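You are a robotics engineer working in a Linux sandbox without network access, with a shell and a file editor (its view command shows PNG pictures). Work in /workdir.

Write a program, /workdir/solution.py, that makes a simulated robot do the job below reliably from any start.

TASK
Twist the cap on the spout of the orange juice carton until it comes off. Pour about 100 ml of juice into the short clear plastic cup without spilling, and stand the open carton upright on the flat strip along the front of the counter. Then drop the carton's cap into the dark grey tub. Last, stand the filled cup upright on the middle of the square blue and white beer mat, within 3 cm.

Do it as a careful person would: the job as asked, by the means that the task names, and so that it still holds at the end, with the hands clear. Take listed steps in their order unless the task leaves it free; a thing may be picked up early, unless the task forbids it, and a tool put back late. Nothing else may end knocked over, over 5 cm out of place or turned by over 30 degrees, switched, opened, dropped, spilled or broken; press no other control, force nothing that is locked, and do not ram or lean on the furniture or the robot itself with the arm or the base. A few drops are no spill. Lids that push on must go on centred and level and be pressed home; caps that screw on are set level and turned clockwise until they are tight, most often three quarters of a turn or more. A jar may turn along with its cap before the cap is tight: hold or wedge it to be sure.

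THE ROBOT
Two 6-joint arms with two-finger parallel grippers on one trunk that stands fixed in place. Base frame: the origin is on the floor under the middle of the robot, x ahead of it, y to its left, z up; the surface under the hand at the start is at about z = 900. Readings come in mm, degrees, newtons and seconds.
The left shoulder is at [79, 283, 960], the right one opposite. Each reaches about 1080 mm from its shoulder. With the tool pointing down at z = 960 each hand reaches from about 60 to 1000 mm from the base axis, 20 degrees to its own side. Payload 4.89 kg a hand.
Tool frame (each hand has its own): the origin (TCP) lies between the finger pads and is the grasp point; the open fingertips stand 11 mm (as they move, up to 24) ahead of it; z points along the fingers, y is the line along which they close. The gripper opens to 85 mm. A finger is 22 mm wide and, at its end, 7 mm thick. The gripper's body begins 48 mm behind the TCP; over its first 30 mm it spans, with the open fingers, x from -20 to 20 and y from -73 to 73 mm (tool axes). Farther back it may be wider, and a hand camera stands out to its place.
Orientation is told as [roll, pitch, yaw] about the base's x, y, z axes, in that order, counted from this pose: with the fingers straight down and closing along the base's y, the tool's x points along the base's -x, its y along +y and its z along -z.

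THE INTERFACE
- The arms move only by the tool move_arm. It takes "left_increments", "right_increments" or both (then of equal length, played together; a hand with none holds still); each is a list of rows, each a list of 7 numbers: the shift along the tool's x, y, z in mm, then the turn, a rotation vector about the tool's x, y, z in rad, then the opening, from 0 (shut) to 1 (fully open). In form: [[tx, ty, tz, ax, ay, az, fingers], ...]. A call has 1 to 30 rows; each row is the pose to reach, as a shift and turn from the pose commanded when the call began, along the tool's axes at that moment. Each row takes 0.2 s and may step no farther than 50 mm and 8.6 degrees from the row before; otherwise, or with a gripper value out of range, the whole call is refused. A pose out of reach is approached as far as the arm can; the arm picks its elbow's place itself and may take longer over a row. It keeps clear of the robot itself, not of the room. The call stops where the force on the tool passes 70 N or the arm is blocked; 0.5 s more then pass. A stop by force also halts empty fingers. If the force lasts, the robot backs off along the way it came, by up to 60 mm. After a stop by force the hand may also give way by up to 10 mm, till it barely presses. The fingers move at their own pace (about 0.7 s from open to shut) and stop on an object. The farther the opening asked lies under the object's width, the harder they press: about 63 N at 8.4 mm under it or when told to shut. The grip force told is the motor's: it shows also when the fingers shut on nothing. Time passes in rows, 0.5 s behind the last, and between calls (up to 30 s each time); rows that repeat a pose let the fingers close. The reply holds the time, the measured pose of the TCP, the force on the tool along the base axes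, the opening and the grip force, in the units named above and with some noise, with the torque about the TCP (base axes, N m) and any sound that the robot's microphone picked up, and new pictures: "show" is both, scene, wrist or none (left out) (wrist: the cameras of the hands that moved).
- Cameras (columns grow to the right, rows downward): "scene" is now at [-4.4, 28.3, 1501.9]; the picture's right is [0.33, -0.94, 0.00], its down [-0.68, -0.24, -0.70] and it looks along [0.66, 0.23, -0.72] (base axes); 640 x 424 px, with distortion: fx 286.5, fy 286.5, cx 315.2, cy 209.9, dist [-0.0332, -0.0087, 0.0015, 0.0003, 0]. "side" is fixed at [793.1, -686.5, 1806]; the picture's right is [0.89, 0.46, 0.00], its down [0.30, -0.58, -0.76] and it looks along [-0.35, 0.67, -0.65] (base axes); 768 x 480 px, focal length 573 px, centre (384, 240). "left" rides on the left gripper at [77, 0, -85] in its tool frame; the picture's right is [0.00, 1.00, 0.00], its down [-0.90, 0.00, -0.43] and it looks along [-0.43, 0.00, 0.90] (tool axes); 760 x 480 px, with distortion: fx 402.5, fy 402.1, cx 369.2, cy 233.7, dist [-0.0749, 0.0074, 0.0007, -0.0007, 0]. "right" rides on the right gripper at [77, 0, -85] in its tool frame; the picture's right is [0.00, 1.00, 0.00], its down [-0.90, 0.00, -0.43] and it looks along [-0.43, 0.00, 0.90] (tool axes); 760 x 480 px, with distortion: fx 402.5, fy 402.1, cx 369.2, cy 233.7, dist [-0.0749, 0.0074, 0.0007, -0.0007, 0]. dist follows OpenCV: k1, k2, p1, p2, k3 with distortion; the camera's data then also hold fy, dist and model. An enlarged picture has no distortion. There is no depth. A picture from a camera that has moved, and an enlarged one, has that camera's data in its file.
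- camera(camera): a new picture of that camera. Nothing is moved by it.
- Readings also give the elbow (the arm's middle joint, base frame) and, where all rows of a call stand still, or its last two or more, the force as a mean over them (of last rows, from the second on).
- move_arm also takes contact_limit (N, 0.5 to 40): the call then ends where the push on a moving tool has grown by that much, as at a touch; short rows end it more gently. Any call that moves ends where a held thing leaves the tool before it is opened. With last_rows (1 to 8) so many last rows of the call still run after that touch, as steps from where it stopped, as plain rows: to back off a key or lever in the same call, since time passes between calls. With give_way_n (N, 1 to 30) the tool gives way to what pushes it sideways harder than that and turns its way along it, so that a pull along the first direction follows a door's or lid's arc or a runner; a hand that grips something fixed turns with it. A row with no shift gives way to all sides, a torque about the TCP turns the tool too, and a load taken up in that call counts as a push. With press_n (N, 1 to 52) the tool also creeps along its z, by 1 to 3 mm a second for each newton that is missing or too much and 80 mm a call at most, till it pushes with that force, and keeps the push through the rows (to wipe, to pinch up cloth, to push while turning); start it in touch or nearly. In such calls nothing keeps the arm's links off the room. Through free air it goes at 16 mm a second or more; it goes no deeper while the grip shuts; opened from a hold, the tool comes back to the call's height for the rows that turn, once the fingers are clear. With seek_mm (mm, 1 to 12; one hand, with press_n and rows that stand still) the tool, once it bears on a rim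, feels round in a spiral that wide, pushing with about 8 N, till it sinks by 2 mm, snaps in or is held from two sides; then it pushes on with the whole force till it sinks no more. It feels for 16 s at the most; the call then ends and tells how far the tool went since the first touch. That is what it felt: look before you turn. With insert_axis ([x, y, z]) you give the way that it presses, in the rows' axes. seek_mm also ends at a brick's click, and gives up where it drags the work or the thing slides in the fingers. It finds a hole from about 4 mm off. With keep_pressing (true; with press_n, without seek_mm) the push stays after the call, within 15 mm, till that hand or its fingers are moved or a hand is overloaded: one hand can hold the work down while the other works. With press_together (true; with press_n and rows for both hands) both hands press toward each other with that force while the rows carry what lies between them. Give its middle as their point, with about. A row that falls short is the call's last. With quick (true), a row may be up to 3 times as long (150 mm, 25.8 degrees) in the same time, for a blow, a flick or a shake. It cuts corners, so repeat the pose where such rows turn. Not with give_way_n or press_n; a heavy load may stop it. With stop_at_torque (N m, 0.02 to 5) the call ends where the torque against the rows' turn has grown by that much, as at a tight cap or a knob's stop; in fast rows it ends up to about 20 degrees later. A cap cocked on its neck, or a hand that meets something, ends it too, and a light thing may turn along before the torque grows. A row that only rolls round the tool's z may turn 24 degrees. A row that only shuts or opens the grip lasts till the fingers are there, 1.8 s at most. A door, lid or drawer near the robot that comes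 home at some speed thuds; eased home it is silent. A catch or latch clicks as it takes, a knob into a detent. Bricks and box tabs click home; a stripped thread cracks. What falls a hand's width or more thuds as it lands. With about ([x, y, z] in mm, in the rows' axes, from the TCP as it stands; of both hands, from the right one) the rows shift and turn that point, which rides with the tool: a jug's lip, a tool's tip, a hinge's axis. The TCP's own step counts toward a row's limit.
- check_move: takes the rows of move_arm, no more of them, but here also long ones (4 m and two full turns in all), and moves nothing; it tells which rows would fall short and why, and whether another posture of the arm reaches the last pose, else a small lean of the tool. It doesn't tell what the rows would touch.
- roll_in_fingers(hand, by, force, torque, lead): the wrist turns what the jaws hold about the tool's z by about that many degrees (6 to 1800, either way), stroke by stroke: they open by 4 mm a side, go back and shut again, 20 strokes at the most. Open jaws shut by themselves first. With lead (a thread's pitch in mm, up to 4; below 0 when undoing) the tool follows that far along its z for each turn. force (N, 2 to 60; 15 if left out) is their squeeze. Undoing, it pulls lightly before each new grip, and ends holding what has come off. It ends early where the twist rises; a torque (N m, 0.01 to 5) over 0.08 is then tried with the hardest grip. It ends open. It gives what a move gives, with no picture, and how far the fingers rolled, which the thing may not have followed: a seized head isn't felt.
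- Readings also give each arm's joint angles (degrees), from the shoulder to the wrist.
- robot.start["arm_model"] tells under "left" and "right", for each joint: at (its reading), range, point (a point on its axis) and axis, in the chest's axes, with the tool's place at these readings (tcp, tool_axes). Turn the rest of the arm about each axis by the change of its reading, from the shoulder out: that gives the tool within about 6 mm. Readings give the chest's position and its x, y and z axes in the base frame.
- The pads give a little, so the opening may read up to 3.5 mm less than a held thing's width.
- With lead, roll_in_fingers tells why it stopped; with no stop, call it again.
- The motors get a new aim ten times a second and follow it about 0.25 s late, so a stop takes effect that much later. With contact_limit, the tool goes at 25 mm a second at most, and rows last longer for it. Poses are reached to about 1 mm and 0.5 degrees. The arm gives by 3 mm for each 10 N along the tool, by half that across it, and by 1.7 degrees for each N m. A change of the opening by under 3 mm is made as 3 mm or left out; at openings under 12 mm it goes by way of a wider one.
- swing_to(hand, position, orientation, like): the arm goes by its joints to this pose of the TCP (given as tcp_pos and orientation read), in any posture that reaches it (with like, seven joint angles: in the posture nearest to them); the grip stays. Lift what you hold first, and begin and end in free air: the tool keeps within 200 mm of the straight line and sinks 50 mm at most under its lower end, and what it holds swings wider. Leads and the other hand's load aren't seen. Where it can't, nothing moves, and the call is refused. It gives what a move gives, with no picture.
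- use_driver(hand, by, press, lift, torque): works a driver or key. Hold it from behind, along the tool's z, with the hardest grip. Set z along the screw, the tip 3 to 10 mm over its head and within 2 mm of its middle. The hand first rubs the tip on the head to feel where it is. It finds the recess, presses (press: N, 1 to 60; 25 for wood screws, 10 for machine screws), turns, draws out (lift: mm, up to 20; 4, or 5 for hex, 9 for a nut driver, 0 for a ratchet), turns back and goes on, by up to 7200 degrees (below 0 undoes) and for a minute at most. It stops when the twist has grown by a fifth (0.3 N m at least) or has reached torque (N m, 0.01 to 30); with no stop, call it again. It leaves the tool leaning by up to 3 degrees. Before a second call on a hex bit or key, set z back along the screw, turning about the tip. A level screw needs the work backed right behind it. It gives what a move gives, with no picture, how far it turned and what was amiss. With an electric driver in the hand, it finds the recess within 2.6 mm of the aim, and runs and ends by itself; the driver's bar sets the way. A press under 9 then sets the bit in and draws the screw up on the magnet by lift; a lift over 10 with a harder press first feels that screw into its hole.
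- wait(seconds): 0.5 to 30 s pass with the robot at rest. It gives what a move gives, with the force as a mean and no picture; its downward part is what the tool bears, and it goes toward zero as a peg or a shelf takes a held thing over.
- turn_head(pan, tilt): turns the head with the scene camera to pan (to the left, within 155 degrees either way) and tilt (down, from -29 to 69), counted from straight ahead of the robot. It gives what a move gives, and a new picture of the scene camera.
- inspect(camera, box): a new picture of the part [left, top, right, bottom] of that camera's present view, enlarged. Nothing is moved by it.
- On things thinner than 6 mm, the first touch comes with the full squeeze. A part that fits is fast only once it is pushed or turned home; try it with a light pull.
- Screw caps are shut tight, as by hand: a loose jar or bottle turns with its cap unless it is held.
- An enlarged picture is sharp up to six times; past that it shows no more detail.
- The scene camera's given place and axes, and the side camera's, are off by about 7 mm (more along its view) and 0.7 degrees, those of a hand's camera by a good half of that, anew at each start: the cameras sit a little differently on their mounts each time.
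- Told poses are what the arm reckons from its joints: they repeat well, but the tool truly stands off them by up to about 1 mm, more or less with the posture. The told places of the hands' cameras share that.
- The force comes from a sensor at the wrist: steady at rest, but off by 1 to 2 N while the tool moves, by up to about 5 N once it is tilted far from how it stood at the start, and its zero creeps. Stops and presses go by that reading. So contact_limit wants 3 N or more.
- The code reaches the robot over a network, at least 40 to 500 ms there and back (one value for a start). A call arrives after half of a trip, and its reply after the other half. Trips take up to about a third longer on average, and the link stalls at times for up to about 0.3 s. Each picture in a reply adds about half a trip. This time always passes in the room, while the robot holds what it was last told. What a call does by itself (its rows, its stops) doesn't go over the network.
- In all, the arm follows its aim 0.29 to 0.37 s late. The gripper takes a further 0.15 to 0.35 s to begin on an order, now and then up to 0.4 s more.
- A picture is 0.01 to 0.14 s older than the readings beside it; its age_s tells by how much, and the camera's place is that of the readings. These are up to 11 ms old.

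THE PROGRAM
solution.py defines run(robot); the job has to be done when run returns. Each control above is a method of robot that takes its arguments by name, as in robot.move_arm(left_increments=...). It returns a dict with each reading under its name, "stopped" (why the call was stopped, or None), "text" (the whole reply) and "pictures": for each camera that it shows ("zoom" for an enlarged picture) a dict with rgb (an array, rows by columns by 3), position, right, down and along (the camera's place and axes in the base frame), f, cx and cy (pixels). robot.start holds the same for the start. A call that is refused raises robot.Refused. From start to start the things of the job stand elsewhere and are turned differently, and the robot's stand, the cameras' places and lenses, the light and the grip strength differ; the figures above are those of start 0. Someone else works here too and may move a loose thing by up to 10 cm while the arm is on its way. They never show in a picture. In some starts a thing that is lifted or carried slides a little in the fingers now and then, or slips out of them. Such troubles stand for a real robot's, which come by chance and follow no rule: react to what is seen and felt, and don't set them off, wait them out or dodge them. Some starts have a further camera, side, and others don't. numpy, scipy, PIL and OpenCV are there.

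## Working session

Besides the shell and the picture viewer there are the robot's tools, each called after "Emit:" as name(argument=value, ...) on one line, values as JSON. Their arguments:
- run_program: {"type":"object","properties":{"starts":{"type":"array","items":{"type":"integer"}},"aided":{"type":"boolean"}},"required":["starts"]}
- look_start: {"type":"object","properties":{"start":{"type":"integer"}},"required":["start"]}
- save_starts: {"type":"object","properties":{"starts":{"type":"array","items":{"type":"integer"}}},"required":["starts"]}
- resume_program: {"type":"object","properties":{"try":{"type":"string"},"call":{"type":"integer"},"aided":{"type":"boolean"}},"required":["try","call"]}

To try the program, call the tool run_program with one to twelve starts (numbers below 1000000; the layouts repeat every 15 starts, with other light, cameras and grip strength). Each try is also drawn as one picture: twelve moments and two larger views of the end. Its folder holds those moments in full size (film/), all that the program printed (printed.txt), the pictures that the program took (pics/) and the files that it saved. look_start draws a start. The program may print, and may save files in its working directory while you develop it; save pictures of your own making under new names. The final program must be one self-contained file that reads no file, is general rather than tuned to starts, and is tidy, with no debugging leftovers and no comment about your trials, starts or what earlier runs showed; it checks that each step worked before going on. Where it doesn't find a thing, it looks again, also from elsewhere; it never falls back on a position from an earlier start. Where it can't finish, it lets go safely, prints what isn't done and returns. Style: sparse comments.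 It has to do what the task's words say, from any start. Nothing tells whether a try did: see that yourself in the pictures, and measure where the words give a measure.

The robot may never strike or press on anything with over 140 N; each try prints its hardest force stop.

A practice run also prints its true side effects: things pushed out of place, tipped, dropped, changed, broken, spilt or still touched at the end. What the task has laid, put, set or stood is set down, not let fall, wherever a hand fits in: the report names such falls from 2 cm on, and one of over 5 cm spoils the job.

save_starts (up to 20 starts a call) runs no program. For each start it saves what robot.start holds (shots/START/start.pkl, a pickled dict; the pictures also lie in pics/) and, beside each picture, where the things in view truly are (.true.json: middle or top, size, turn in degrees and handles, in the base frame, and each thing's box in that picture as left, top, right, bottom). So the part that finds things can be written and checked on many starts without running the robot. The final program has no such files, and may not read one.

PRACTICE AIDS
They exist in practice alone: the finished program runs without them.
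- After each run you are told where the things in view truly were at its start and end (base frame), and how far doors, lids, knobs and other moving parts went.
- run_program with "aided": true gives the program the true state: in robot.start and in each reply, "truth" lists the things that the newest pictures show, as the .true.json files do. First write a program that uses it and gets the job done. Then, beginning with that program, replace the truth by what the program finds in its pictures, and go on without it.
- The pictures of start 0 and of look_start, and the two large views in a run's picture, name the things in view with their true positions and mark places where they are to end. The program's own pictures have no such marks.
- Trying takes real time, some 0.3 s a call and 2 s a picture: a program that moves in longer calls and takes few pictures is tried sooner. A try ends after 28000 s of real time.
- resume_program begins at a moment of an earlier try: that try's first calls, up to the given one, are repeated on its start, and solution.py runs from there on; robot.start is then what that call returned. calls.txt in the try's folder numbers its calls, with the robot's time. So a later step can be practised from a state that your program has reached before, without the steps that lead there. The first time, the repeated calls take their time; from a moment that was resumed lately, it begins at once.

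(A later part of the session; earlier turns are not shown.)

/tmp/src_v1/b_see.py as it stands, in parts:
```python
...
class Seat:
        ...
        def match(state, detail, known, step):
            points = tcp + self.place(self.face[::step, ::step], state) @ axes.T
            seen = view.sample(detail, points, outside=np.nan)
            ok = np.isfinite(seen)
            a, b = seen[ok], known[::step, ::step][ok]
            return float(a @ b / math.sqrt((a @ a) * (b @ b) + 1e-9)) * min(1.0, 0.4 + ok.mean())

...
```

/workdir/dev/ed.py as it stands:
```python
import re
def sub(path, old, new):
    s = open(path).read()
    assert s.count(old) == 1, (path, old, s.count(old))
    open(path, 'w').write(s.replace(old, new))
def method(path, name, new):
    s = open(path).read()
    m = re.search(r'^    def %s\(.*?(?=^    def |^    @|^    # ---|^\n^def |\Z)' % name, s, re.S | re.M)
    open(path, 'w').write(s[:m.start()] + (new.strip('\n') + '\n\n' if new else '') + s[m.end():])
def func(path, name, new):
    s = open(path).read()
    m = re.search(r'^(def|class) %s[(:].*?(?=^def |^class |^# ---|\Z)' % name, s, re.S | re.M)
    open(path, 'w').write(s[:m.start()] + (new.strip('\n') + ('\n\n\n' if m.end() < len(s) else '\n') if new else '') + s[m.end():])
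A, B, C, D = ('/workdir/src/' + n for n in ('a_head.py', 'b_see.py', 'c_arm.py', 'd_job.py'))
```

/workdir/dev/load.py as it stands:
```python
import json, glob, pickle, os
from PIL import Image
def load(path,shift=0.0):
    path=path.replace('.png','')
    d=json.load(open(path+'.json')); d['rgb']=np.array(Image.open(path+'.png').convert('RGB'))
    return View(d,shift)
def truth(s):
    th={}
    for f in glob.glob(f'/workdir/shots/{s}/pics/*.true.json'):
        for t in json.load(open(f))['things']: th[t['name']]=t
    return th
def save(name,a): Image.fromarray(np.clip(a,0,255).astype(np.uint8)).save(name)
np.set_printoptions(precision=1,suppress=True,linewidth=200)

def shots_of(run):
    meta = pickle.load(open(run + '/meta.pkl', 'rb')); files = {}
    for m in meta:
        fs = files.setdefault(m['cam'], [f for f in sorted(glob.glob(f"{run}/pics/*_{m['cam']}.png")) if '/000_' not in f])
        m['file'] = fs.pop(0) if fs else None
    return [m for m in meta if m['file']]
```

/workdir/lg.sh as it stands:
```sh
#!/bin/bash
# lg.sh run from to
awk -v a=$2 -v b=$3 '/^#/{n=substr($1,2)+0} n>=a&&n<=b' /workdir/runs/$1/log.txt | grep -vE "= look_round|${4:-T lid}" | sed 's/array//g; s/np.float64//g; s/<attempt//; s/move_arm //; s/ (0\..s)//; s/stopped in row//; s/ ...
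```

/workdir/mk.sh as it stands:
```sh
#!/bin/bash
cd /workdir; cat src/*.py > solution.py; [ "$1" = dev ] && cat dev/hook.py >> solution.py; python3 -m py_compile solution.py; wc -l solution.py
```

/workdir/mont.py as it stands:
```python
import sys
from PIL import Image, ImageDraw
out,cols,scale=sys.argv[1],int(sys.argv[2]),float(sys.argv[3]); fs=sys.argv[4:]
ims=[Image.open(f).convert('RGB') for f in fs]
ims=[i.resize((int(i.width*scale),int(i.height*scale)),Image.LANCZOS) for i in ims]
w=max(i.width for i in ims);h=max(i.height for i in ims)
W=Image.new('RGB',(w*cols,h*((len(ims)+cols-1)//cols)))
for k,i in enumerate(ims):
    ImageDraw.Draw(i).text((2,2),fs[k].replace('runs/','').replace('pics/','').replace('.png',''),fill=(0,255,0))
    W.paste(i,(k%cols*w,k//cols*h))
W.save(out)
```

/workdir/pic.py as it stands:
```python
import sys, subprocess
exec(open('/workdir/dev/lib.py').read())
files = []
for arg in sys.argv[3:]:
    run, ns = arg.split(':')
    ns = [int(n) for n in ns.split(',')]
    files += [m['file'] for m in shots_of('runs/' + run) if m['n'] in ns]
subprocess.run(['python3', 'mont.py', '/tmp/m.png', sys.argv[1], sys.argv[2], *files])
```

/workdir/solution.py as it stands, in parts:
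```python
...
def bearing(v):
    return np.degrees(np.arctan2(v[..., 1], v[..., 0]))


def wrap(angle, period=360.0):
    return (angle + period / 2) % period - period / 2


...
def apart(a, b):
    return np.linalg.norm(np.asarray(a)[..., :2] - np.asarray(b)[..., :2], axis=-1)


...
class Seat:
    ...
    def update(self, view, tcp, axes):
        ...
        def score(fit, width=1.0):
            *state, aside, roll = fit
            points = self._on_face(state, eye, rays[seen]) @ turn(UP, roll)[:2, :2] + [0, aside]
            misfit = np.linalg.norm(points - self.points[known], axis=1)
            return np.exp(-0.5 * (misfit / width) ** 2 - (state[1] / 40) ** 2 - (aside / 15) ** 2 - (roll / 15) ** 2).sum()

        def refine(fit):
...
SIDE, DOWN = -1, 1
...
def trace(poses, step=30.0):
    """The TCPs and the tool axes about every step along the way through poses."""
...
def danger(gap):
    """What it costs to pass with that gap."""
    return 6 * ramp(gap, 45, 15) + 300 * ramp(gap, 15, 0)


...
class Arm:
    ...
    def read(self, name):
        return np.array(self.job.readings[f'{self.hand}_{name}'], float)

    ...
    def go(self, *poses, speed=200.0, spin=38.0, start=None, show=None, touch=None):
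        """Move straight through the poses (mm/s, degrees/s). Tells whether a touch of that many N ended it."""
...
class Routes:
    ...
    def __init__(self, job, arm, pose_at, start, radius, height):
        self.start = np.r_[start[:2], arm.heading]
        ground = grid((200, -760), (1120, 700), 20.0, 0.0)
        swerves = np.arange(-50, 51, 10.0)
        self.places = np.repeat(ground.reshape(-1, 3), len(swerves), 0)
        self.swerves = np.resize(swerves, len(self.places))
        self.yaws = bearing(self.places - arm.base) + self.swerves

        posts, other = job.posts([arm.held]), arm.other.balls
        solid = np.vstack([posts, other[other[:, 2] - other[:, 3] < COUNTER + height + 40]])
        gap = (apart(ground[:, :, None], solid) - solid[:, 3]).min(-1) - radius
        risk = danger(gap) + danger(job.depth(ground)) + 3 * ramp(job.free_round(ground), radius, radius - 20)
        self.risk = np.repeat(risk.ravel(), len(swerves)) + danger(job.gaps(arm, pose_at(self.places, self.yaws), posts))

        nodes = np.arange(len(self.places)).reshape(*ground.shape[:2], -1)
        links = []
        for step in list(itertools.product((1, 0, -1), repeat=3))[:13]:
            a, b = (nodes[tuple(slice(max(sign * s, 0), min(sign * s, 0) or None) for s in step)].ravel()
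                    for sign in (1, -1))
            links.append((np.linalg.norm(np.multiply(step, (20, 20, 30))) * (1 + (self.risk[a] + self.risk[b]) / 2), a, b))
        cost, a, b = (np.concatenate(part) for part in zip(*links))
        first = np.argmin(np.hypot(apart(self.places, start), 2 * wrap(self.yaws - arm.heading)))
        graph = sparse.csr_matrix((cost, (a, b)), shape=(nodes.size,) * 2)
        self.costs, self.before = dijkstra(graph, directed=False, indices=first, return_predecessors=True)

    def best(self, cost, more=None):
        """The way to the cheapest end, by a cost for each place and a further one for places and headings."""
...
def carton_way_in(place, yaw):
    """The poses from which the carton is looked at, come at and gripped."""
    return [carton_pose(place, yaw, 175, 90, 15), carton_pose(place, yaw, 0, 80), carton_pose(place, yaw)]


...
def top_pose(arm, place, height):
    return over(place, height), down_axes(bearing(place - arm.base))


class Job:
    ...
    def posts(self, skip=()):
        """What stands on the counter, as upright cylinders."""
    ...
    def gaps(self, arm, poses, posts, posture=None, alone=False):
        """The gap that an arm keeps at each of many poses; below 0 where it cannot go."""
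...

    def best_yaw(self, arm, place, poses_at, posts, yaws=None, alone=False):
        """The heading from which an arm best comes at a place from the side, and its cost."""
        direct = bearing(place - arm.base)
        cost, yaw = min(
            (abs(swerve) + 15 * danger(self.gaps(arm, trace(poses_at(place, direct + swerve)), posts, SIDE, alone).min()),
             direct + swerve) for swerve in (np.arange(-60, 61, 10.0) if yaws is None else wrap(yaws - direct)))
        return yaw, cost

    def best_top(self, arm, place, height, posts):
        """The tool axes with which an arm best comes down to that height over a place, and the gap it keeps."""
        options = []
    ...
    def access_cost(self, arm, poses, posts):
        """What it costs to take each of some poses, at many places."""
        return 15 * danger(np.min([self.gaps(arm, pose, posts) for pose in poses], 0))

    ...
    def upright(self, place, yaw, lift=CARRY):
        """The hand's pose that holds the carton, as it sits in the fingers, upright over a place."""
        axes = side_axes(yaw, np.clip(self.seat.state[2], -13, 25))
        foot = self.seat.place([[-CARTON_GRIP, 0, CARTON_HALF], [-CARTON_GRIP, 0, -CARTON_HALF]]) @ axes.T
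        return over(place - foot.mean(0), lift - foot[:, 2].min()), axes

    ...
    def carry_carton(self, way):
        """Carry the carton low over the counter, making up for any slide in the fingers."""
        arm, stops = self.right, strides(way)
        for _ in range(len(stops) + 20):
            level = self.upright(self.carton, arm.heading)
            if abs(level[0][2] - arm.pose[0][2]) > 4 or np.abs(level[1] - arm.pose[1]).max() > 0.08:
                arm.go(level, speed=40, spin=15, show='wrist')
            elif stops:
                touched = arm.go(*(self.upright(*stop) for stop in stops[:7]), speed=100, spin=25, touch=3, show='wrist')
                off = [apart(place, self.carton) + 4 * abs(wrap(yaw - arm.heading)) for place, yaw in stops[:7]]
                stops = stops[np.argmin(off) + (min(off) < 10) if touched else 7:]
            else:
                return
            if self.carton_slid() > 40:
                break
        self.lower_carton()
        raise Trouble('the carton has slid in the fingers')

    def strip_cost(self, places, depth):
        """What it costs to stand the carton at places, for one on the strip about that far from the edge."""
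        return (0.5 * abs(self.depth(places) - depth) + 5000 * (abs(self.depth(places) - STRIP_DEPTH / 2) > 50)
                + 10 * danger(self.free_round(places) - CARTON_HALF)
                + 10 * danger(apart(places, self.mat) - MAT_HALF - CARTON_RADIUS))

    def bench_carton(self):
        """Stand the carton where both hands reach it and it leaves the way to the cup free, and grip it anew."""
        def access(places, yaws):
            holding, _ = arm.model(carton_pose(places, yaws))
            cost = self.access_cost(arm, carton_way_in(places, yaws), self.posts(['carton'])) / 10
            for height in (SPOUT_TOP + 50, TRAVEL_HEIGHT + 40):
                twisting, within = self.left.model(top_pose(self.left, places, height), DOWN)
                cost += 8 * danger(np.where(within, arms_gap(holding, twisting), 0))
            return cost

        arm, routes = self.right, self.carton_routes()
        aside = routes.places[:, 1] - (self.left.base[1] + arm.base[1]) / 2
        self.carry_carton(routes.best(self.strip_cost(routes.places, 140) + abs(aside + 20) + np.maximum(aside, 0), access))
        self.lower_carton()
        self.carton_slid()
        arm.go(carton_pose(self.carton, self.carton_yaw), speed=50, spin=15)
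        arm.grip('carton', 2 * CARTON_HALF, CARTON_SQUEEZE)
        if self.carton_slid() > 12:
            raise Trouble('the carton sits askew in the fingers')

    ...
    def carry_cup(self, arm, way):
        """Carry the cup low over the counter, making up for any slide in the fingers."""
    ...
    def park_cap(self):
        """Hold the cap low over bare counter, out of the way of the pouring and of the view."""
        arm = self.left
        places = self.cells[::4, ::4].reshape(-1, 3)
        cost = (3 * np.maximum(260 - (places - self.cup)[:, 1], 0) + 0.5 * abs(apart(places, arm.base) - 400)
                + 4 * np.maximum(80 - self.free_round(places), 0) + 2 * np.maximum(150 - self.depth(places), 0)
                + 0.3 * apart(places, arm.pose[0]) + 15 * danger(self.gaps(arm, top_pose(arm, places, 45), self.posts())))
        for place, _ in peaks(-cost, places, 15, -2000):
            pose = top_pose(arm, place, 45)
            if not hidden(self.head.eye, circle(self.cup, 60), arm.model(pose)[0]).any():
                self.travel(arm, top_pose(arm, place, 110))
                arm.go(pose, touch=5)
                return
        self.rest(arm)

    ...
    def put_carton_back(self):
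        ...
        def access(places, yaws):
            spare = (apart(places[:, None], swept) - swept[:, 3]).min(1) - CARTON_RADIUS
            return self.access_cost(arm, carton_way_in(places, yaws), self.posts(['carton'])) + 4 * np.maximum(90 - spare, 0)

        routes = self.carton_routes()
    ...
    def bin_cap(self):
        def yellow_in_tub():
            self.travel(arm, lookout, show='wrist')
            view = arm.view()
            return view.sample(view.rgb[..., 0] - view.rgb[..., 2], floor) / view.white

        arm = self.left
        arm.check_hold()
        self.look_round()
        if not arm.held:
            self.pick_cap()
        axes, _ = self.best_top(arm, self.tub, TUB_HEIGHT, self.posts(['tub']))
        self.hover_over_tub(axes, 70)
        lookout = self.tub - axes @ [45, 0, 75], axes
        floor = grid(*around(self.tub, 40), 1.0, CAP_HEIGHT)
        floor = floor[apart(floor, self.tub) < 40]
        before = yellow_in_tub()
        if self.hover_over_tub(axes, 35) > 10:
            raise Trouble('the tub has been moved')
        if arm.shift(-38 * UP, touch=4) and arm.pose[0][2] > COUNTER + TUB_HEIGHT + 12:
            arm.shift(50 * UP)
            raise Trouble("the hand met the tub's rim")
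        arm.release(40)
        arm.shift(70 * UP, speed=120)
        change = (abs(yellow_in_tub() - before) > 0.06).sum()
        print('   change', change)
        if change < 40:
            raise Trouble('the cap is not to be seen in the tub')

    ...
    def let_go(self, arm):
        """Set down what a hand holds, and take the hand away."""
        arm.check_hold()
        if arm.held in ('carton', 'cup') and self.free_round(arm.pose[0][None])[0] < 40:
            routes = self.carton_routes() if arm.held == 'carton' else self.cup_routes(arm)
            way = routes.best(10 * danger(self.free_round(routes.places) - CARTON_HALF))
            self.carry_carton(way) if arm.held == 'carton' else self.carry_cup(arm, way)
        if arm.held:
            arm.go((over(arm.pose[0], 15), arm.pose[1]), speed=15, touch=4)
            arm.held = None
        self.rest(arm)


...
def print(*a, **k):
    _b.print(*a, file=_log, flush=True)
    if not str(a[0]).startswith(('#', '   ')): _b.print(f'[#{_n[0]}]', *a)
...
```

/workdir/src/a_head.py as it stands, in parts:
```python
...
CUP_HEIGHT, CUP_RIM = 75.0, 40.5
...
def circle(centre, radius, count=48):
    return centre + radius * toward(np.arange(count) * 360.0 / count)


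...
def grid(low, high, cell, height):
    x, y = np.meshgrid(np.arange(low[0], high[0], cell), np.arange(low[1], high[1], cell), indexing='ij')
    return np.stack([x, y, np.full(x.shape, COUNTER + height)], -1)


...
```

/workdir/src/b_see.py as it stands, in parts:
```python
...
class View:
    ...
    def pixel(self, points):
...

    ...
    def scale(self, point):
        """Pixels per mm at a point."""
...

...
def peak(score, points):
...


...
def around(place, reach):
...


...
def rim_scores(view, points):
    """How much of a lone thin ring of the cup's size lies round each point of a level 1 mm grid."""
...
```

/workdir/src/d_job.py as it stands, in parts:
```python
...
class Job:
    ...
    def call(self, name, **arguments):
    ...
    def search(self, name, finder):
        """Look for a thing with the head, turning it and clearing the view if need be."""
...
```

```bash
cd /workdir && grep -h '^   change' runs/023*/log.txt | tr '\n' ' '; echo; ./lg.sh 023_start26 50 78; cat runs/023_start26/printed.txt; ls runs/023_start26
```

```text
   change 938    change 651    change 566    change 632    change 688    change 680    change 607    change 692    change 629    change 550    change 816    change 820 
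#50 108.0 twist_cap<unscrew l [360.7, -19.7, 1175.8] F[0.2, -0.2, 0.9] g50.4/0.2
      T juice carton [360.0, -20.0, 1016.0] 113.0 0
      = find_caps [([ 359.4,  -19.9, 1131. ])]
#51 109.0 twist_cap<unscrew l [358.7, -19.8, 1165.5] F[-0.1, -0.6, 0.5] g50.4/0.1
#52 110.4 twist_cap<unscrew l [358.9, -20.0, 1148.7] F[-0.1, 0.1, 0.2] g50.4/0.0
#53 134.7 roll_in_fingers twist_cap<unscrew l [360.6, -20.3, 1157.4] F[0.3, 0.2, 0.0] g27.3/72.6 STOP it has come off its thread and is still held
#54 136.0 twist_cap<unscrew l [360.4, -20.0, 1172.1] F[0.1, 0.1, -0.2] g27.3/72.6
#55 137.1 twist_cap<unscrew l [360.4, -20.2, 1187.3] F[0.1, -0.4, -0.1] g27.3/72.9
#56 143.3 travel<park_cap<unscrew l [454.7, 594.0, 1053.0] F[0.1, -0.2, 0.3] g20.8/0.1 STOP  27 (left hand): the held thing left the tool; the commanded pose is now the m
#57 144.6 fingers<check_hold<travel l [454.7, 594.1, 1053.0] F[0.09, -0.2, 0.42] g20.8/0.1
Trying to twist off the cap: the cap slipped out of the fingers.
#58 148.8 travel<twist_cap<unscrew l [359.0, -19.4, 1222.6] F[0.2, 0.4, 0.5] g49.9/0.1
#59 150.2 twist_cap<unscrew l [359.4, -20.5, 1176.1] F[-0.1, -0.1, 0.6] g49.9/0.0
      = find_caps []
#60 154.4 travel<rest<pick_cap l [479.0, 450.7, 1270.5] F[0.2, -0.3, 0.5] g49.9/0.0
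#61 154.4 inspect zoom<cap_guesses<pick_cap
      = find_caps [([465.6, 688.7, 905.5]), ([843.8, 776.9, 905.5])]
#62 157.1 travel<pick_cap<unscrew l [465.9, 689.7, 1010.2] F[0.2, -0.4, 0.3] g54.9/0.0
      = find_caps [([464.7, 681.3, 905.5])]
#63 158.4 travel<pick_cap<unscrew l [464.7, 680.5, 950.7] F[-0.1, -0.1, 0.4] g54.9/0.0
      = find_caps [([465.1, 682.1, 905.5])]
#64 159.4 pick_cap<unscrew l [463.7, 681.4, 944.7] F[0.3, -0.1, 0.6] g54.9/0.0
#65 162.1 pick_cap<unscrew l [462.9, 681.1, 920.1] F[-0.4, -0.1, 1.0] g54.9/0.1 STOP  9 (left hand): touch
#66 163.0 pick_cap<unscrew l [463.1, 681.3, 924.2] F[-0.2, -0.5, 0.0] g54.9/0.1
#67 165.8 fingers<grip<pick_cap l [463.1, 681.3, 924.2] F[0.0, -0.33, -0.18] g27.3/43.7
#68 167.6 pick_cap<unscrew l [463.1, 681.1, 949.0] F[0.4, -0.1, 0.0] g27.3/43.7
#69 169.4 travel<park_cap<unscrew l [438.5, 609.7, 1010.4] F[-0.2, -0.1, 0.5] g27.3/43.5
#70 172.8 park_cap<unscrew l [438.0, 610.3, 945.0] F[-0.1, 0.1, -0.1] g27.3/44.1
#71 172.8 camera view<carton_slid<pour
      = update (([-0.3,  0. ,  0.1]), True)
#72 172.8 inspect zoom<cup_guesses<pour
      = find_cups [(([564.3, 138.7, 975. ]), 0.65), (([516.3, 231.7, 975. ]), 0.37)]
      = update (([-0.3,  0. ,  0.1]), True)
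      = __init__ None (1.0s)
      = best [[360, -20, 23], [420, -20, 29], [480, -6, 51], [540, 0, 51], [600, 1, 48], [653, 39, 48], [660, 60, 49]]
#73 175.5 carry_carton<pour r [359.5, -20.0, 1040.4] F[0.8, -2.2, -11.5] g64.7/54.8
      T juice carton [360.0, -20.0, 1032.0] 113.0 0
      = update (([-0.2, -0.2,  0. ]), True)
#74 179.7 carry_carton<pour r [439.1, -18.6, 1039.7] F[0.9, -2.3, -11.5] g64.7/54.3
      T juice carton [439.0, -18.0, 1031.0] 126.0 0
      = update (([-0.2,  0.4,  0.2]), True)
#75 184.2 carry_carton<pour r [526.0, 0.3, 1040.4] F[1.1, -1.9, -11.2] g64.7/54.3
      T juice carton [526.0, 0.0, 1031.0] 142.0 1
      = update (([-0.2,  0.2,  0.1]), True)
#76 189.9 carry_carton<pour r [640.7, 23.6, 1040.0] F[-0.1, -2.5, -10.9] g64.7/54.6
      T juice carton [641.0, 24.0, 1031.0] 137.0 0
      = update (([-0.4,  0. ,  0.1]), True)
#77 192.2 carry_carton<pour r [658.0, 54.7, 1040.3] F[0.3, -1.4, -11.4] g64.7/54.7
      T juice carton [658.0, 55.0, 1031.0] 138.0 0
      = update (([-0.2, -0.1,  0.1]), True)
#78 192.2 inspect zoom<watch_cup<pour
      = find_cups [(([564.8, 138.2, 975. ]), 0.69)]
      = watch_cup tilt 0.00 depth -25.0 ml 0.0
[#57] Trying to twist off the cap: the cap slipped out of the fingers.
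[#137] Poured about 101 ml.
[#181] The cup stands 4 mm from the middle of the mat.
[#181] Done.
calls.txt
film
film.png
log.txt
map_001.png
map_006.png
map_013.png
map_024.png
map_138.png
map_155.png
map_164.png
map_170.png
map_176.png
meta.pkl
pics
printed.txt
solution.py
```

View /workdir/start0/pics/000_scene.png

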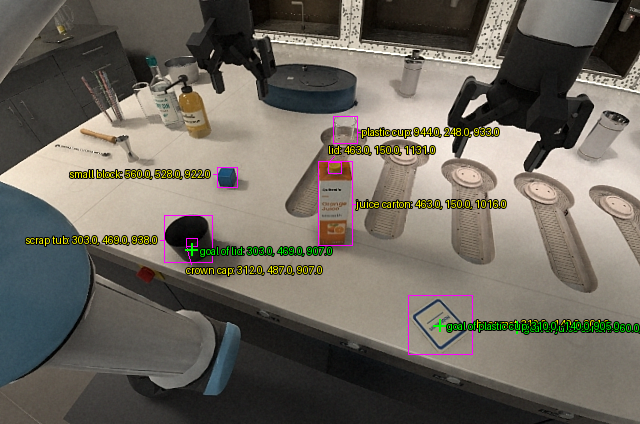

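```bash
cd /workdir && cat > /tmp/e.py <<'EOF'
exec(open('dev/ed.py').read())
sub(D, """        change = (abs(yellow_in_tub() - before) > 0.06).sum()
        print('   change', change)
        if change < 40:
""", """        if (abs(yellow_in_tub() - before) > 0.06).sum() < 40:
""")
sub(B, """            return np.exp(-0.5 * (misfit / width) ** 2 - (state[1] / 40) ** 2 - (aside / 15) ** 2 - (roll / 15) ** 2).sum()
""", """            unlikely = (state[1] / 40) ** 2 + (aside / 15) ** 2 + (roll / 15) ** 2
            return np.exp(-0.5 * (misfit / width) ** 2 - unlikely).sum()
""")
sub(C, """        self.risk = np.repeat(risk.ravel(), len(swerves)) + danger(job.gaps(arm, pose_at(self.places, self.yaws), posts))
""", """        gaps = job.gaps(arm, pose_at(self.places, self.yaws), posts)
        self.risk = np.repeat(risk.ravel(), len(swerves)) + danger(gaps)
""")
sub(C, """            links.append((np.linalg.norm(np.multiply(step, (20, 20, 30))) * (1 + (self.risk[a] + self.risk[b]) / 2), a, b))
""", """            length = np.linalg.norm(np.multiply(step, (20, 20, 30)))
            links.append((length * (1 + (self.risk[a] + self.risk[b]) / 2), a, b))
""")
method(D, 'best_yaw', '''
    def best_yaw(self, arm, place, poses_at, posts, yaws=None, alone=False):
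        """The heading from which an arm best comes at a place from the side, and its cost."""
        direct = bearing(place - arm.base)
        options = []
        for swerve in np.arange(-60, 61, 10.0) if yaws is None else wrap(yaws - direct):
            gap = self.gaps(arm, trace(poses_at(place, direct + swerve)), posts, SIDE, alone).min()
            options.append((direct + swerve, abs(swerve) + 15 * danger(gap)))
        return min(options, key=lambda o: o[1])
''')
sub(D, """                touched = arm.go(*(self.upright(*stop) for stop in stops[:7]), speed=100, spin=25, touch=3, show='wrist')
""", """                poses = [self.upright(*stop) for stop in stops[:7]]
                touched = arm.go(*poses, speed=100, spin=25, touch=3, show='wrist')
""")
sub(D, """        self.carry_carton(routes.best(self.strip_cost(routes.places, 140) + abs(aside + 20) + np.maximum(aside, 0), access))
""", """        cost = self.strip_cost(routes.places, 140) + abs(aside + 20) + np.maximum(aside, 0)
        self.carry_carton(routes.best(cost, access))
""")
sub(D, """        cost = (3 * np.maximum(260 - (places - self.cup)[:, 1], 0) + 0.5 * abs(apart(places, arm.base) - 400)
""", """        gaps = self.gaps(arm, top_pose(arm, places, 45), self.posts())
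        cost = (3 * np.maximum(260 - (places - self.cup)[:, 1], 0) + 0.5 * abs(apart(places, arm.base) - 400)
""")
sub(D, """15 * danger(self.gaps(arm, top_pose(arm, places, 45), self.posts())))""", """15 * danger(gaps))""")
sub(D, """            return self.access_cost(arm, carton_way_in(places, yaws), self.posts(['carton'])) + 4 * np.maximum(90 - spare, 0)
""", """            cost = self.access_cost(arm, carton_way_in(places, yaws), self.posts(['carton']))
            return cost + 4 * np.maximum(90 - spare, 0)
""")
sub(D, """            self.carry_carton(way) if arm.held == 'carton' else self.carry_cup(arm, way)
""", """            if arm.held == 'carton':
                self.carry_carton(way)
            else:
                self.carry_cup(arm, way)
""")
EOF
python3 /tmp/e.py && ./mk.sh && awk 'length>120{print FILENAME": "FNR": "length}' solution.py; python3 -m pyflakes solution.py 2>&1 | head; for w in $(grep -oE '\b[A-Z][A-Z_]{2,}\b' solution.py | sort -u); do c=$(grep -ow $w solution.py | wc -l); [ $c -lt 2 ] && echo unused $w; done; for w in $(grep -oP 'def \K\w+' solution.py | sort -u); do c=$(grep -ow $w solution.py | wc -l); [ $c -lt 2 ] && echo unused $w; done; grep -n fit_rim runs/023_start2[2-4]/log.txt | cut -c1-140 | head -40
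```

```text
1577 solution.py
python3.13: No module named pyflakes
unused CHAIN_APPROX_NONE
unused RETR_EXTERNAL
runs/023_start22/log.txt:109:      = fit_rim [991.3 249.9 972.3] (0.8s)
runs/023_start22/log.txt:116:      = fit_rim [996.3 249.1 969.2] (0.5s)
runs/023_start22/log.txt:121:      = fit_rim [932.6 166.5 988.7] (0.4s)
runs/023_start22/log.txt:124:      = fit_rim [834.9 138.7 988.3] (0.5s)
runs/023_start22/log.txt:127:      = fit_rim None (0.5s)
runs/023_start22/log.txt:132:      = fit_rim [623.  137.2 996.8] (0.4s)
runs/023_start22/log.txt:440:      = fit_rim [602.2 139.5 974.8] (0.7s)
runs/023_start22/log.txt:451:      = fit_rim None (0.5s)
runs/023_start22/log.txt:456:      = fit_rim [527.1  80.3 999.5] (0.4s)
runs/023_start22/log.txt:459:      = fit_rim [482.9  -5.5 989. ] (0.5s)
runs/023_start22/log.txt:462:      = fit_rim [ 484.5 -107.1  989. ] (0.4s)
runs/023_start22/log.txt:465:      = fit_rim [ 482.5 -209.2  990.9] (0.5s)
runs/023_start23/log.txt:92:      = fit_rim [991.7 300.1 971.2] (0.6s)
runs/023_start23/log.txt:99:      = fit_rim [998.  299.8 968.3] (0.3s)
runs/023_start23/log.txt:104:      = fit_rim [928.8 222.1 989.3] (0.3s)
runs/023_start23/log.txt:107:      = fit_rim [831.6 197.6 988.2] (0.3s)
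runs/023_start23/log.txt:110:      = fit_rim [732.9 186.9 991.2] (0.4s)
runs/023_start23/log.txt:113:      = fit_rim None (0.4s)
runs/023_start23/log.txt:460:      = fit_rim [543.5 179.7 976.8] (0.7s)
runs/023_start23/log.txt:471:      = fit_rim [548.6 185.  969.8] (0.4s)
runs/023_start23/log.txt:476:      = fit_rim [443.5 186.8 989.9] (0.4s)
runs/023_start24/log.txt:94:      = fit_rim [992.  299.9 971.3] (0.7s)
runs/023_start24/log.txt:103:      = fit_rim [994.9 299.  968.6] (0.5s)
runs/023_start24/log.txt:109:      = fit_rim [925.6 222.2 989.7] (0.5s)
runs/023_start24/log.txt:113:      = fit_rim [830.2 199.4 985. ] (0.5s)
runs/023_start24/log.txt:118:      = fit_rim [725.7 198.9 992.3] (0.4s)
runs/023_start24/log.txt:121:      = fit_rim [627.7 179.3 990.7] (0.5s)
runs/023_start24/log.txt:435:      = fit_rim [522.  179.7 977.2] (0.7s)
runs/023_start24/log.txt:446:      = fit_rim [524.8 184.3 973.3] (0.5s)
runs/023_start24/log.txt:451:      = fit_rim [482.7  95.7 989.2] (0.4s)
runs/023_start24/log.txt:454:      = fit_rim [483.   -6.7 991.8] (0.4s)
runs/023_start24/log.txt:457:      = fit_rim [ 483.4 -105.7  988.7] (0.4s)
runs/023_start24/log.txt:460:      = fit_rim [ 484.  -178.9  991.4] (0.4s)
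```

```bash
cd /workdir && cat > /tmp/mv.py <<'EOF'
import glob,re,ast,numpy as np
for d in sorted(glob.glob('runs/02[0-3]*')):
    try: L=open(d+'/log.txt').read().split('\n')
    except: continue
    last={}; call=''
    for l in L:
        if l.startswith('#'): call=l
        m=re.match(r'\s+T (.*?) (\[.*?\]) ',l)
        if m:
            n=m.group(1); p=np.array(ast.literal_eval(m.group(2)))
            if n in last and np.linalg.norm((p-last[n])[:2])>8 and n!='lid':
                if not re.search('carry_|tilt_|lower_|stand_cup',call): print(d,n,last[n],p,call[:70])
            last[n]=p
EOF
python3 /tmp/mv.py | head -40
```

```text
runs/023_start28 plastic cup [599. 140. 938.] [607. 136. 938.] #152 336.0 move_arm take_cup<serve_cup<attempt l [609.0, 136.9, 938.6]
```

```bash
cd /workdir && ./mk.sh dev
```

```text
1638 solution.py
```

```bash
cd /workdir && ./lg.sh 023_start28 146 170
```

```text
#146 318.1 travel<rest<serve_cup l [479.5, 450.2, 1269.4] F[1.1, 0.6, -0.9] g40.0/0.1
#147 318.1 camera scene<look_round<serve_cup
      = find_tub [494. 404. 975.]
      = find_mat [448.  10. 902.] (1.0s)
#148 324.4 swing_to swing<rest<take_cup l [590.0, 460.1, 1249.7] F[2.6, 1.5, 1.8] g40.0/0.2
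#149 324.4 inspect zoom<cup_guesses<take_cup
      = find_cups [(([599.3, 136.3, 975. ]), 0.64), (([511.3, 225.3, 975. ]), 0.37)]
#150 328.1 travel<take_cup<serve_cup l [510.1, 182.7, 1049.7] F[1.6, 2.1, -0.4] g85.1/0.0
      = find_cups [(([601.8, 140.8, 975. ]), 0.45)]
#151 330.1 take_cup<serve_cup l [522.4, 183.2, 965.6] F[0.7, 1.4, 0.4] g85.1/0.0
      = fit_rim [609.5 136.4 964.6]
#152 336.0 take_cup<serve_cup l [609.0, 136.9, 938.6] F[0.6, 1.6, -0.1] g85.1/0.1
      T plastic cup [607.0, 136.0, 938.0] -106.0 0
#153 337.9 fingers<grip<take_cup l [609.0, 136.1, 939.2] F[0.69, 1.42, 1.46] g72.0/7.3
      T plastic cup [608.0, 136.0, 938.0] -106.0 0
#154 337.9 camera scene<look_round<serve_cup
      = find_tub [494. 404. 975.]
      = find_mat [448.  10. 902.] (1.1s)
      = __init__ None
      = best [[609, 136, -28], [581, 132, -29], [560, 119, -31], [540, 101, -34], [520, 86, -36], [500, 74, -38], [480, 59, -41], [461, 41, -43], [440, 20, -46]]
#155 337.9 camera view<carry_cup<serve_cup
      = fit_rim [621.8 130.3 961. ]
#156 343.7 carry_cup<serve_cup l [608.9, 136.3, 968.3] F[1.4, 1.8, -1.6] g71.7/6.4
      T plastic cup [608.0, 136.0, 967.0] -106.0 0
#157 345.8 carry_cup<serve_cup l [524.1, 89.2, 967.8] F[1.6, 1.5, -2.0] g71.7/7.2
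      T plastic cup [523.0, 90.0, 966.0] -113.0 0
      = fit_rim [536.3  81.6 990.3]
#158 348.6 carry_cup<serve_cup l [453.9, 25.8, 967.3] F[0.9, 1.2, -1.7] g71.7/7.5
      T plastic cup [453.0, 26.0, 966.0] -123.0 0
      = fit_rim [464.5  15.9 988.9]
#159 350.3 carry_cup<serve_cup l [448.0, 9.9, 968.7] F[0.7, 1.9, -1.1] g71.7/6.8
      T plastic cup [448.0, 10.0, 967.0] -124.0 0
#160 350.3 camera scene<look_round<serve_cup
      T plastic cup [447.0, 10.0, 967.0] -124.0 0
      = find_tub None
      = find_mat None (1.1s)
#161 356.7 stand_cup<serve_cup l [448.7, 9.4, 942.2] F[0.4, 1.3, -0.7] g71.7/6.8
      T plastic cup [448.0, 10.0, 941.0] -124.0 0
#162 358.8 fingers<release<stand_cup l [448.6, 9.4, 942.2] F[0.2, 1.51, 0.04] g85.1/0.1
      T plastic cup [448.0, 10.0, 940.0] -124.0 0
#163 361.3 stand_cup<serve_cup l [392.6, 67.9, 974.6] F[1.0, 0.9, -0.5] g85.1/0.0
      = find_cups [(([447.5,  11.4, 975. ]), 0.43)]
#164 365.5 travel<rest<serve_cup l [591.5, 460.0, 1250.6] F[3.8, 1.2, 0.2] g85.1/0.0
#165 365.5 inspect zoom<serve_cup
      = find_mat [449.5   9.4 902. ]
      = find_cups [(([447. ,   4.9, 975. ]), 0.67)]
The cup stands 5 mm from the middle of the mat.
Done.
```

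```bash
cd /workdir && cat dev/lib.py; python3 pic.py 2 1 023_start28:150,151,155,157; grep mount_error runs/023_start28/log.txt
```

```text
import glob
for f in sorted(glob.glob('/workdir/src/*.py')): exec(open(f).read())
exec(open('/workdir/dev/load.py').read())
      = mount_error [2.5 2.5 6.9] (0.1s)
      = mount_error [ 3.2 -1.3  3.8] (0.1s)
```

View /tmp/m.png

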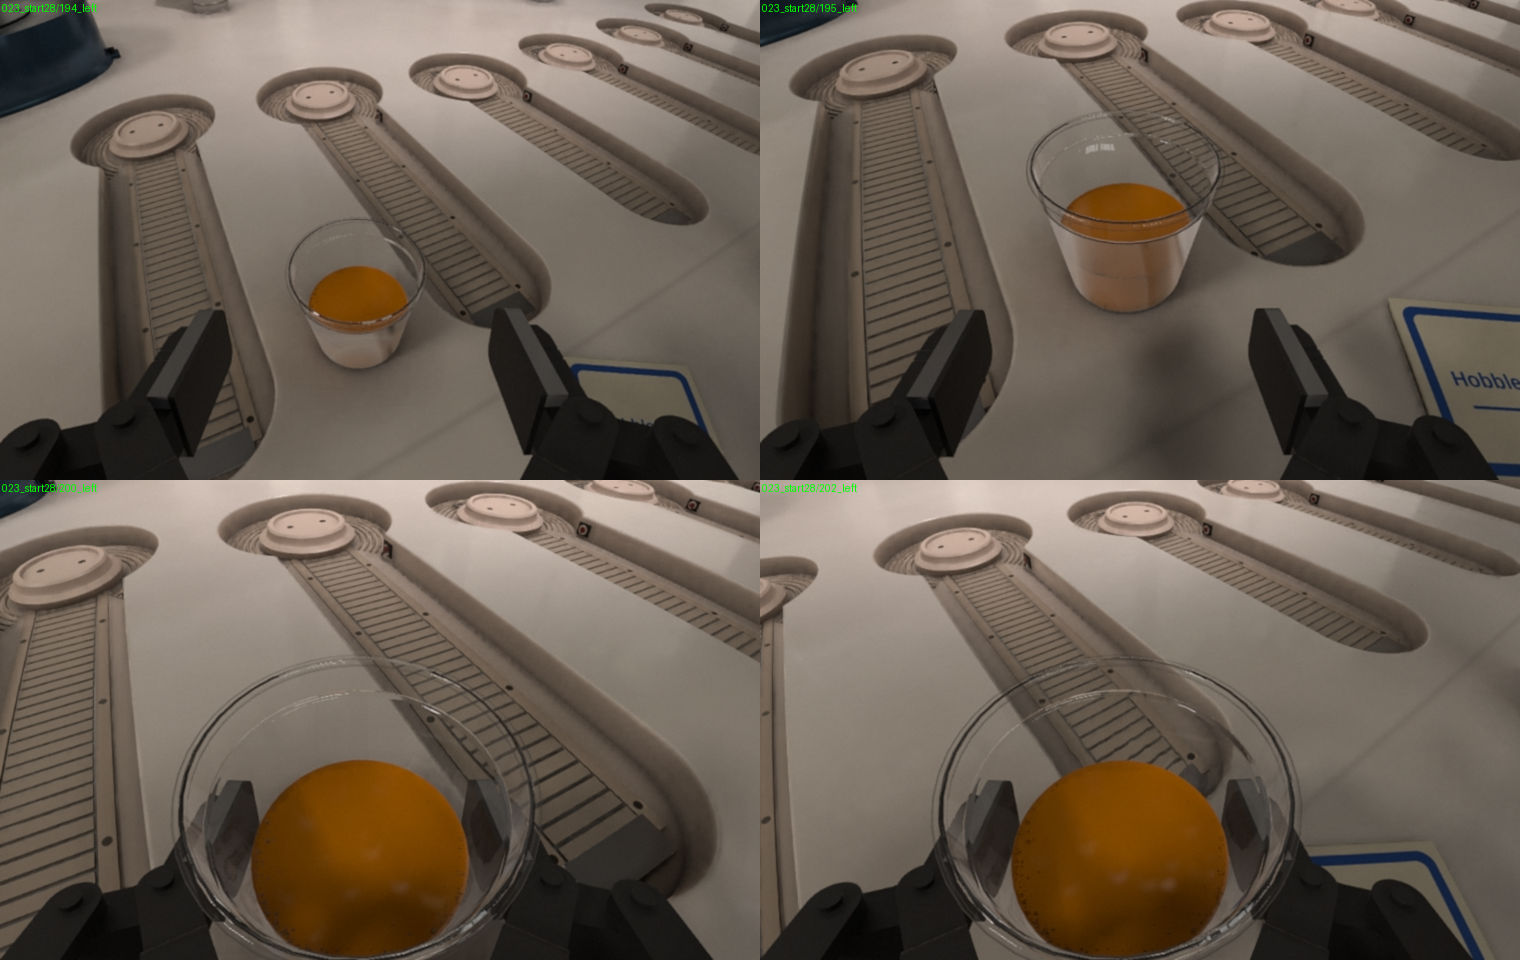

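```bash
cd /workdir && cat dev/load.py; cat > /tmp/fr.py <<'EOF'
import glob,re,ast,numpy as np
np.set_printoptions(precision=1,suppress=True)
for d in sorted(glob.glob('runs/02[1-3]*')):
    try: L=open(d+'/log.txt').read().split('\n')
    except: continue
    cup=None; call=''; out=[]
    for l in L:
        if l.startswith('#'): call=l
        m=re.match(r'\s+T plastic cup (\[.*?\]) ',l)
        if m: cup=np.array(ast.literal_eval(m.group(1)))
        if '= fit_rim' in l and 'take_cup' in call:
            s=re.search(r'\[(.*?)\]',l)
            out.append((cup[2]-938, s and np.array(s.group(1).split(),float)-cup-[0,0,37]))
        if 'grip<take_cup' in l: out.append(l.split()[-1])
    print(d[5:],*out)
EOF
python3 /tmp/fr.py | sed 's/np.float64//g; s/array//g'
```

```text
import json, glob, pickle, os
from PIL import Image
def load(path,shift=0.0):
    path=path.replace('.png','')
    d=json.load(open(path+'.json')); d['rgb']=np.array(Image.open(path+'.png').convert('RGB'))
    return View(d,shift)
def truth(s):
    th={}
    for f in glob.glob(f'/workdir/shots/{s}/pics/*.true.json'):
        for t in json.load(open(f))['things']: th[t['name']]=t
    return th
def save(name,a): Image.fromarray(np.clip(a,0,255).astype(np.uint8)).save(name)
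np.set_printoptions(precision=1,suppress=True,linewidth=200)

def shots_of(run):
    meta = pickle.load(open(run + '/meta.pkl', 'rb')); files = {}
    for m in meta:
        fs = files.setdefault(m['cam'], [f for f in sorted(glob.glob(f"{run}/pics/*_{m['cam']}.png")) if '/000_' not in f])
        m['file'] = fs.pop(0) if fs else None
    return [m for m in meta if m['file']]
021_start10 ((-5.0), ([-2.9,  0.7,  2.3])) g73.3/17.8
021_start11 ((-5.0), ([-1.9,  1. ,  1.8])) g73.1/21.6
021_start12 ((-5.0), ([-3.2,  1.8,  1.4])) g73.2/16.6 ((0.0), ([-1.9,  2. ,  0.4])) g73.2/17.0
021_start13 ((-5.0), ([-1.9, -2.3,  1.9])) g73.2/18.4 ((0.0), ([-0.7, -1.4,  0.3])) g72.8/19.0
021_start14 ((-5.0), ([-2.2,  1.5,  1.3])) g72.9/21.3 ((0.0), ([ 1.1, -3.4,  0.9])) g72.5/25.5
021_start3 ((-5.0), ([-4.6,  0.3, -0.1])) g73.3/18.1 ((0.0), ([-1.4,  0.4, -1.9])) g73.3/16.7
021_start7 ((-5.0), ([-2.1,  0.8,  2.4])) g73.2/20.1 ((0.0), ([-1.1,  1.1,  0.4])) g72.8/19.6
021_start8 ((-5.0), ([ 5.6,  0. , -6.7])) g72.8/16.1 ((0.0), ([-1.2, -1.1,  1.9])) g72.5/25.4
021_start9 ((-5.0), ([-1.8,  0.4,  2.2])) g74.1/18.6 ((0.0), ([-1.3, -1.1,  2.7])) g73.5/19.6
022_start10 ((-5.0), ([-3. ,  1. ,  1.9])) g73.3/18.2 ((0.0), ([-1.1,  0.3,  2.1])) g73.3/23.1
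022_start11 ((-5.0), ([-2.5,  0.9,  2.1])) g73.1/22.3 ((0.0), ([-2. , -1.2,  2.4])) g73.1/26.6
022_start13 ((-5.0), ([-2.1, -2.2,  2.1])) g73.2/18.5 ((0.0), ([-0.5, -1.3,  0.5])) g72.8/19.9
022_start14 ((-5.0), ([-1.7,  1.2,  0.9])) g72.9/20.0 ((0.0), ([ 0.6, -2.8,  1. ])) g72.9/26.1
022_start15 ((-5.0), ([-2.7,  1.5,  2.1])) g73.2/19.0
022_start16 ((-5.0), ([-2.3,  0.8,  2.1])) g73.3/20.6 ((0.0), ([-1. ,  1.4,  0.8])) g72.5/22.4
022_start17 ((-5.0), ([-3.7,  5.1,  7. ])) g73.9/24.8 ((0.0), ([0.5, 4.5, 4.3])) g74.5/27.4
022_start19 ((-5.0), ([-1.8,  0.6,  2.1])) g73.2/20.6 ((0.0), ([ 0. ,  0.3, -0.6])) g72.5/18.6
022_start20 ((-5.0), ([-3.1,  3.4,  0.3])) g72.8/17.9 ((0.0), ([-1.1,  3.8, -1.3])) g72.5/19.0
022_start21 ((-5.0), ([-3.2, -1.6,  0.5])) g73.3/15.2 ((0.0), ([-3.2, -1.2,  0. ])) g73.3/17.4
023_start15 ((-5.0), ([-2.3,  1.6,  1.8])) g73.2/18.7 ((0.0), ([-0.8,  2.7, -0.1])) g72.8/19.5
023_start17 ((-5.0), ([-3.5,  4.9,  6.9])) g73.9/23.9 ((0.0), ([0.5, 4.5, 4.3])) g73.9/29.0
023_start18 ((-5.0), ([-2.4,  0.3,  0.9])) g73.2/19.1 ((0.0), ([-1.7,  0.5, -0.7])) g73.2/17.4
023_start22 ((-5.0), ([-2.7,  1.9,  2.3])) g72.9/21.6 ((0.0), ([-0.8,  2.5, -0.2])) g72.5/19.0
023_start23 ((-5.0), ([-2.3,  2.1,  1.2])) g73.3/19.0 ((0.0), ([-1.5, -0.3,  1.8])) g73.3/22.6
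023_start24 ((-5.0), ([-2. ,  1.9,  1.3])) g73.5/21.1 ((0.0), ([-1. ,  0.7,  2.2])) g73.2/23.5
023_start25 ((-5.0), ([-1.5, -0.4,  0.2])) g72.4/23.4 ((0.0), ([ 0. , -0.7,  1.3])) g72.4/24.1
023_start26 ((-5.0), ([-1.3,  1.4,  1.6])) g72.8/20.6 ((0.0), ([ 0. , -1.1,  1.8])) g72.8/25.9
023_start27 ((-5.0), ([-2.3, -0.3,  1.2])) g73.3/16.1 ((0.0), ([-0.8, -0.3, -0.3])) g73.0/17.3
023_start28 ((-5.0), ([ 7.9,  0.2, -6. ])) g73.0/12.6 ((0.0), ([ 10.5,  -3.6, -10.4])) g72.0/7.3
023_start29 ((-5.0), ([-2.2,  0.3,  2. ])) g73.1/16.0 ((0.0), ([ 0. , -1.4,  1. ])) g73.1/19.0
023_start30 ((-5.0), ([-2.3,  0.4,  2.1])) g73.3/18.4 ((0.0), ([-2.1,  0.4,  0.7])) g72.4/20.2
```

```bash
cd /workdir && cat > /tmp/fr2.py <<'EOF'
exec(open('/workdir/dev/lib.py').read())
import sys
from multiprocessing import Pool
def one(run):
    sh=[m for m in shots_of(run) if m['cam'] in('left','right') and 'take_cup' in m['names'][:2]]
    out=[]
    for a,b in zip(sh,sh[1:]):
        if a['names'][0]=='travel' and b['names'][0]=='take_cup' and 'plastic cup' in b['truth']:
            vs=[load(m['file'],m['shift']) for m in (a,b)]
            t=np.array(b['truth']['plastic cup'][0])+[0,0,37]
            found=[]
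            for height in CUP_HEIGHT + np.arange(-18, 12, 1.5):
                points = grid(*around(t, 25 + CUP_RIM + 10), 1.0, height)
                scores = np.array([rim_scores(view, points) for view in vs])
                found.append((*peak((scores.mean(0) + scores.min(0)) / 2, points), peak(scores[0],points), peak(scores[1],points)))
            out.append((run,t,found))
    return out
with Pool(8) as p: R=sum(p.map(one,sorted(glob.glob('runs/02[1-3]*'))),[])
pickle.dump(R,open('/tmp/rim.pkl','wb'))
for run,t,f in R:
    if run.endswith(('t8','t28','t17','t29')): print(run[5:],t[2]-975,' '.join('%2d'%(100*x[1]) for x in f))
EOF
nproc; python3 /tmp/fr2.py
```

```text
2
021_start8 -5.0 59 59 56 54 49 45 41 37 33 29 26 24 24 22 22 23 23 22 22 21
021_start8 0.0 32 32 31 31 31 32 31 34 41 50 55 59 60 61 62 61 58 54 49 44
022_start17 -5.0 30 31 31 31 30 29 27 33 44 53 60 65 68 69 69 67 63 58 54 47
022_start17 0.0 19 20 21 23 23 25 25 24 21 21 26 31 37 41 44 45 45 45 43 40
023_start17 -5.0 31 31 31 30 30 29 27 33 44 53 60 63 66 68 67 66 62 57 53 46
023_start17 0.0 20 21 22 23 24 25 24 22 20 23 27 32 37 41 43 44 45 45 42 39
023_start28 -5.0 54 56 57 57 56 55 51 48 45 41 38 35 33 31 29 27 26 24 23 21
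023_start28 0.0 35 39 43 46 47 46 46 42 37 34 31 28 25 24 22 21 19 18 17 16
023_start29 -5.0 37 36 35 36 45 54 60 65 68 70 71 71 68 64 58 52 45 41 38 36
023_start29 0.0 26 24 22 23 23 26 29 33 39 46 50 53 53 53 52 50 47 42 36 31
```

```bash
cd /workdir && cat > /tmp/fr3.py <<'EOF'
exec(open('/workdir/dev/lib.py').read())
rows=[]
for run in ('runs/021_start8','runs/023_start28','runs/023_start29','runs/023_start17'):
    sh=[m for m in shots_of(run) if m['cam'] in('left','right') and 'take_cup' in m['names'][:2]]
    row=[]
    for m in sh[:2]+sh[-2:]:
        v=load(m['file'],m['shift']); t=np.array(m['truth']['plastic cup'][0])+[0,0,37]
        c=v.pixel(t); k=380/(130*v.scale(t))
        M=np.array([[k,0,190-k*c[0]],[0,k,130-k*c[1]]])
        im=cv2.warpAffine(np.array(Image.open(m['file']).convert('RGB')),M,(380,300),flags=cv2.INTER_CUBIC)
        for p in v.pixel(circle(t,CUP_RIM,24)): cv2.circle(im,tuple(int(x) for x in M@[*p,1]),1,(0,255,0),-1)
        v=load(m['file'])
        for p in v.pixel(circle(t,CUP_RIM,24)): cv2.circle(im,tuple(int(x) for x in M@[*p,1]),1,(255,0,0),-1)
        row.append(im)
    rows.append(np.hstack(row))
save('/tmp/m.png',np.vstack(rows))
EOF
python3 /tmp/fr3.py; for r in runs/02[13]*; do echo $r $(grep mount_error $r/log.txt | grep -o '\[.*\]'); done
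```

```text
runs/021_start10 [-0.1 2.8 -4.3] [ 0.5 3.5 -1.1]
runs/021_start11 [ 1.9 0.2 -6. ] [0.8 0.3 6.5]
runs/021_start12 [-8.2 -3.2 0.6] [ 1. 2.7 -3.5]
runs/021_start13 [-0.7 4.2 0. ] [-3.4 3.8 7.8]
runs/021_start14 [ 2.8 -3.7 1.1] [-4. 3.9 -0.6]
runs/021_start3 [-4.6 -2.5 5.5] [-3.2 -5.6 7. ]
runs/021_start7 [-3.6 0.7 -4.5] [-0.4 1.1 -8.1]
runs/021_start8 [-0.3 1.9 7.4] [2.5 2.6 2.6]
runs/021_start9 [ 4.1 -4. -4.7] [ 1.4 0.8 -2.7]
runs/023_start15 [-3.3 -4.8 3.8] [-1.5 -3.5 8.3]
runs/023_start17 [ 0.8 -2.7 3.4] [ 0.4 -2.1 2.9]
runs/023_start18 [-3.5 1. 2.3] [-0.2 -2.2 -1.1]
runs/023_start22 [ 3.9 -2.3 -1. ] [ 0.1 2. -1.5]
runs/023_start23 [-4.3 4.4 7.7] [1.1 2.3 3.6]
runs/023_start24 [-0.3 4.9 -2. ] [ 3.3 3.4 -1.5]
runs/023_start25 [ 7.3 3.2 -6.8] [-3.6 1.9 2.9]
runs/023_start26 [ 1.4 -0.7 -3. ] [2.6 1.6 2.1]
runs/023_start27 [-4.5 1.9 9.9] [ 2.8 -3. 3.4]
runs/023_start28 [2.5 2.5 6.9] [ 3.2 -1.3 3.8]
runs/023_start29 [-1.2 -4.3 1.5] [0.2 0.1 9.9]
runs/023_start30 [-4. -2.2 -3.8] [ 3.2 2.7 -7.4]
```

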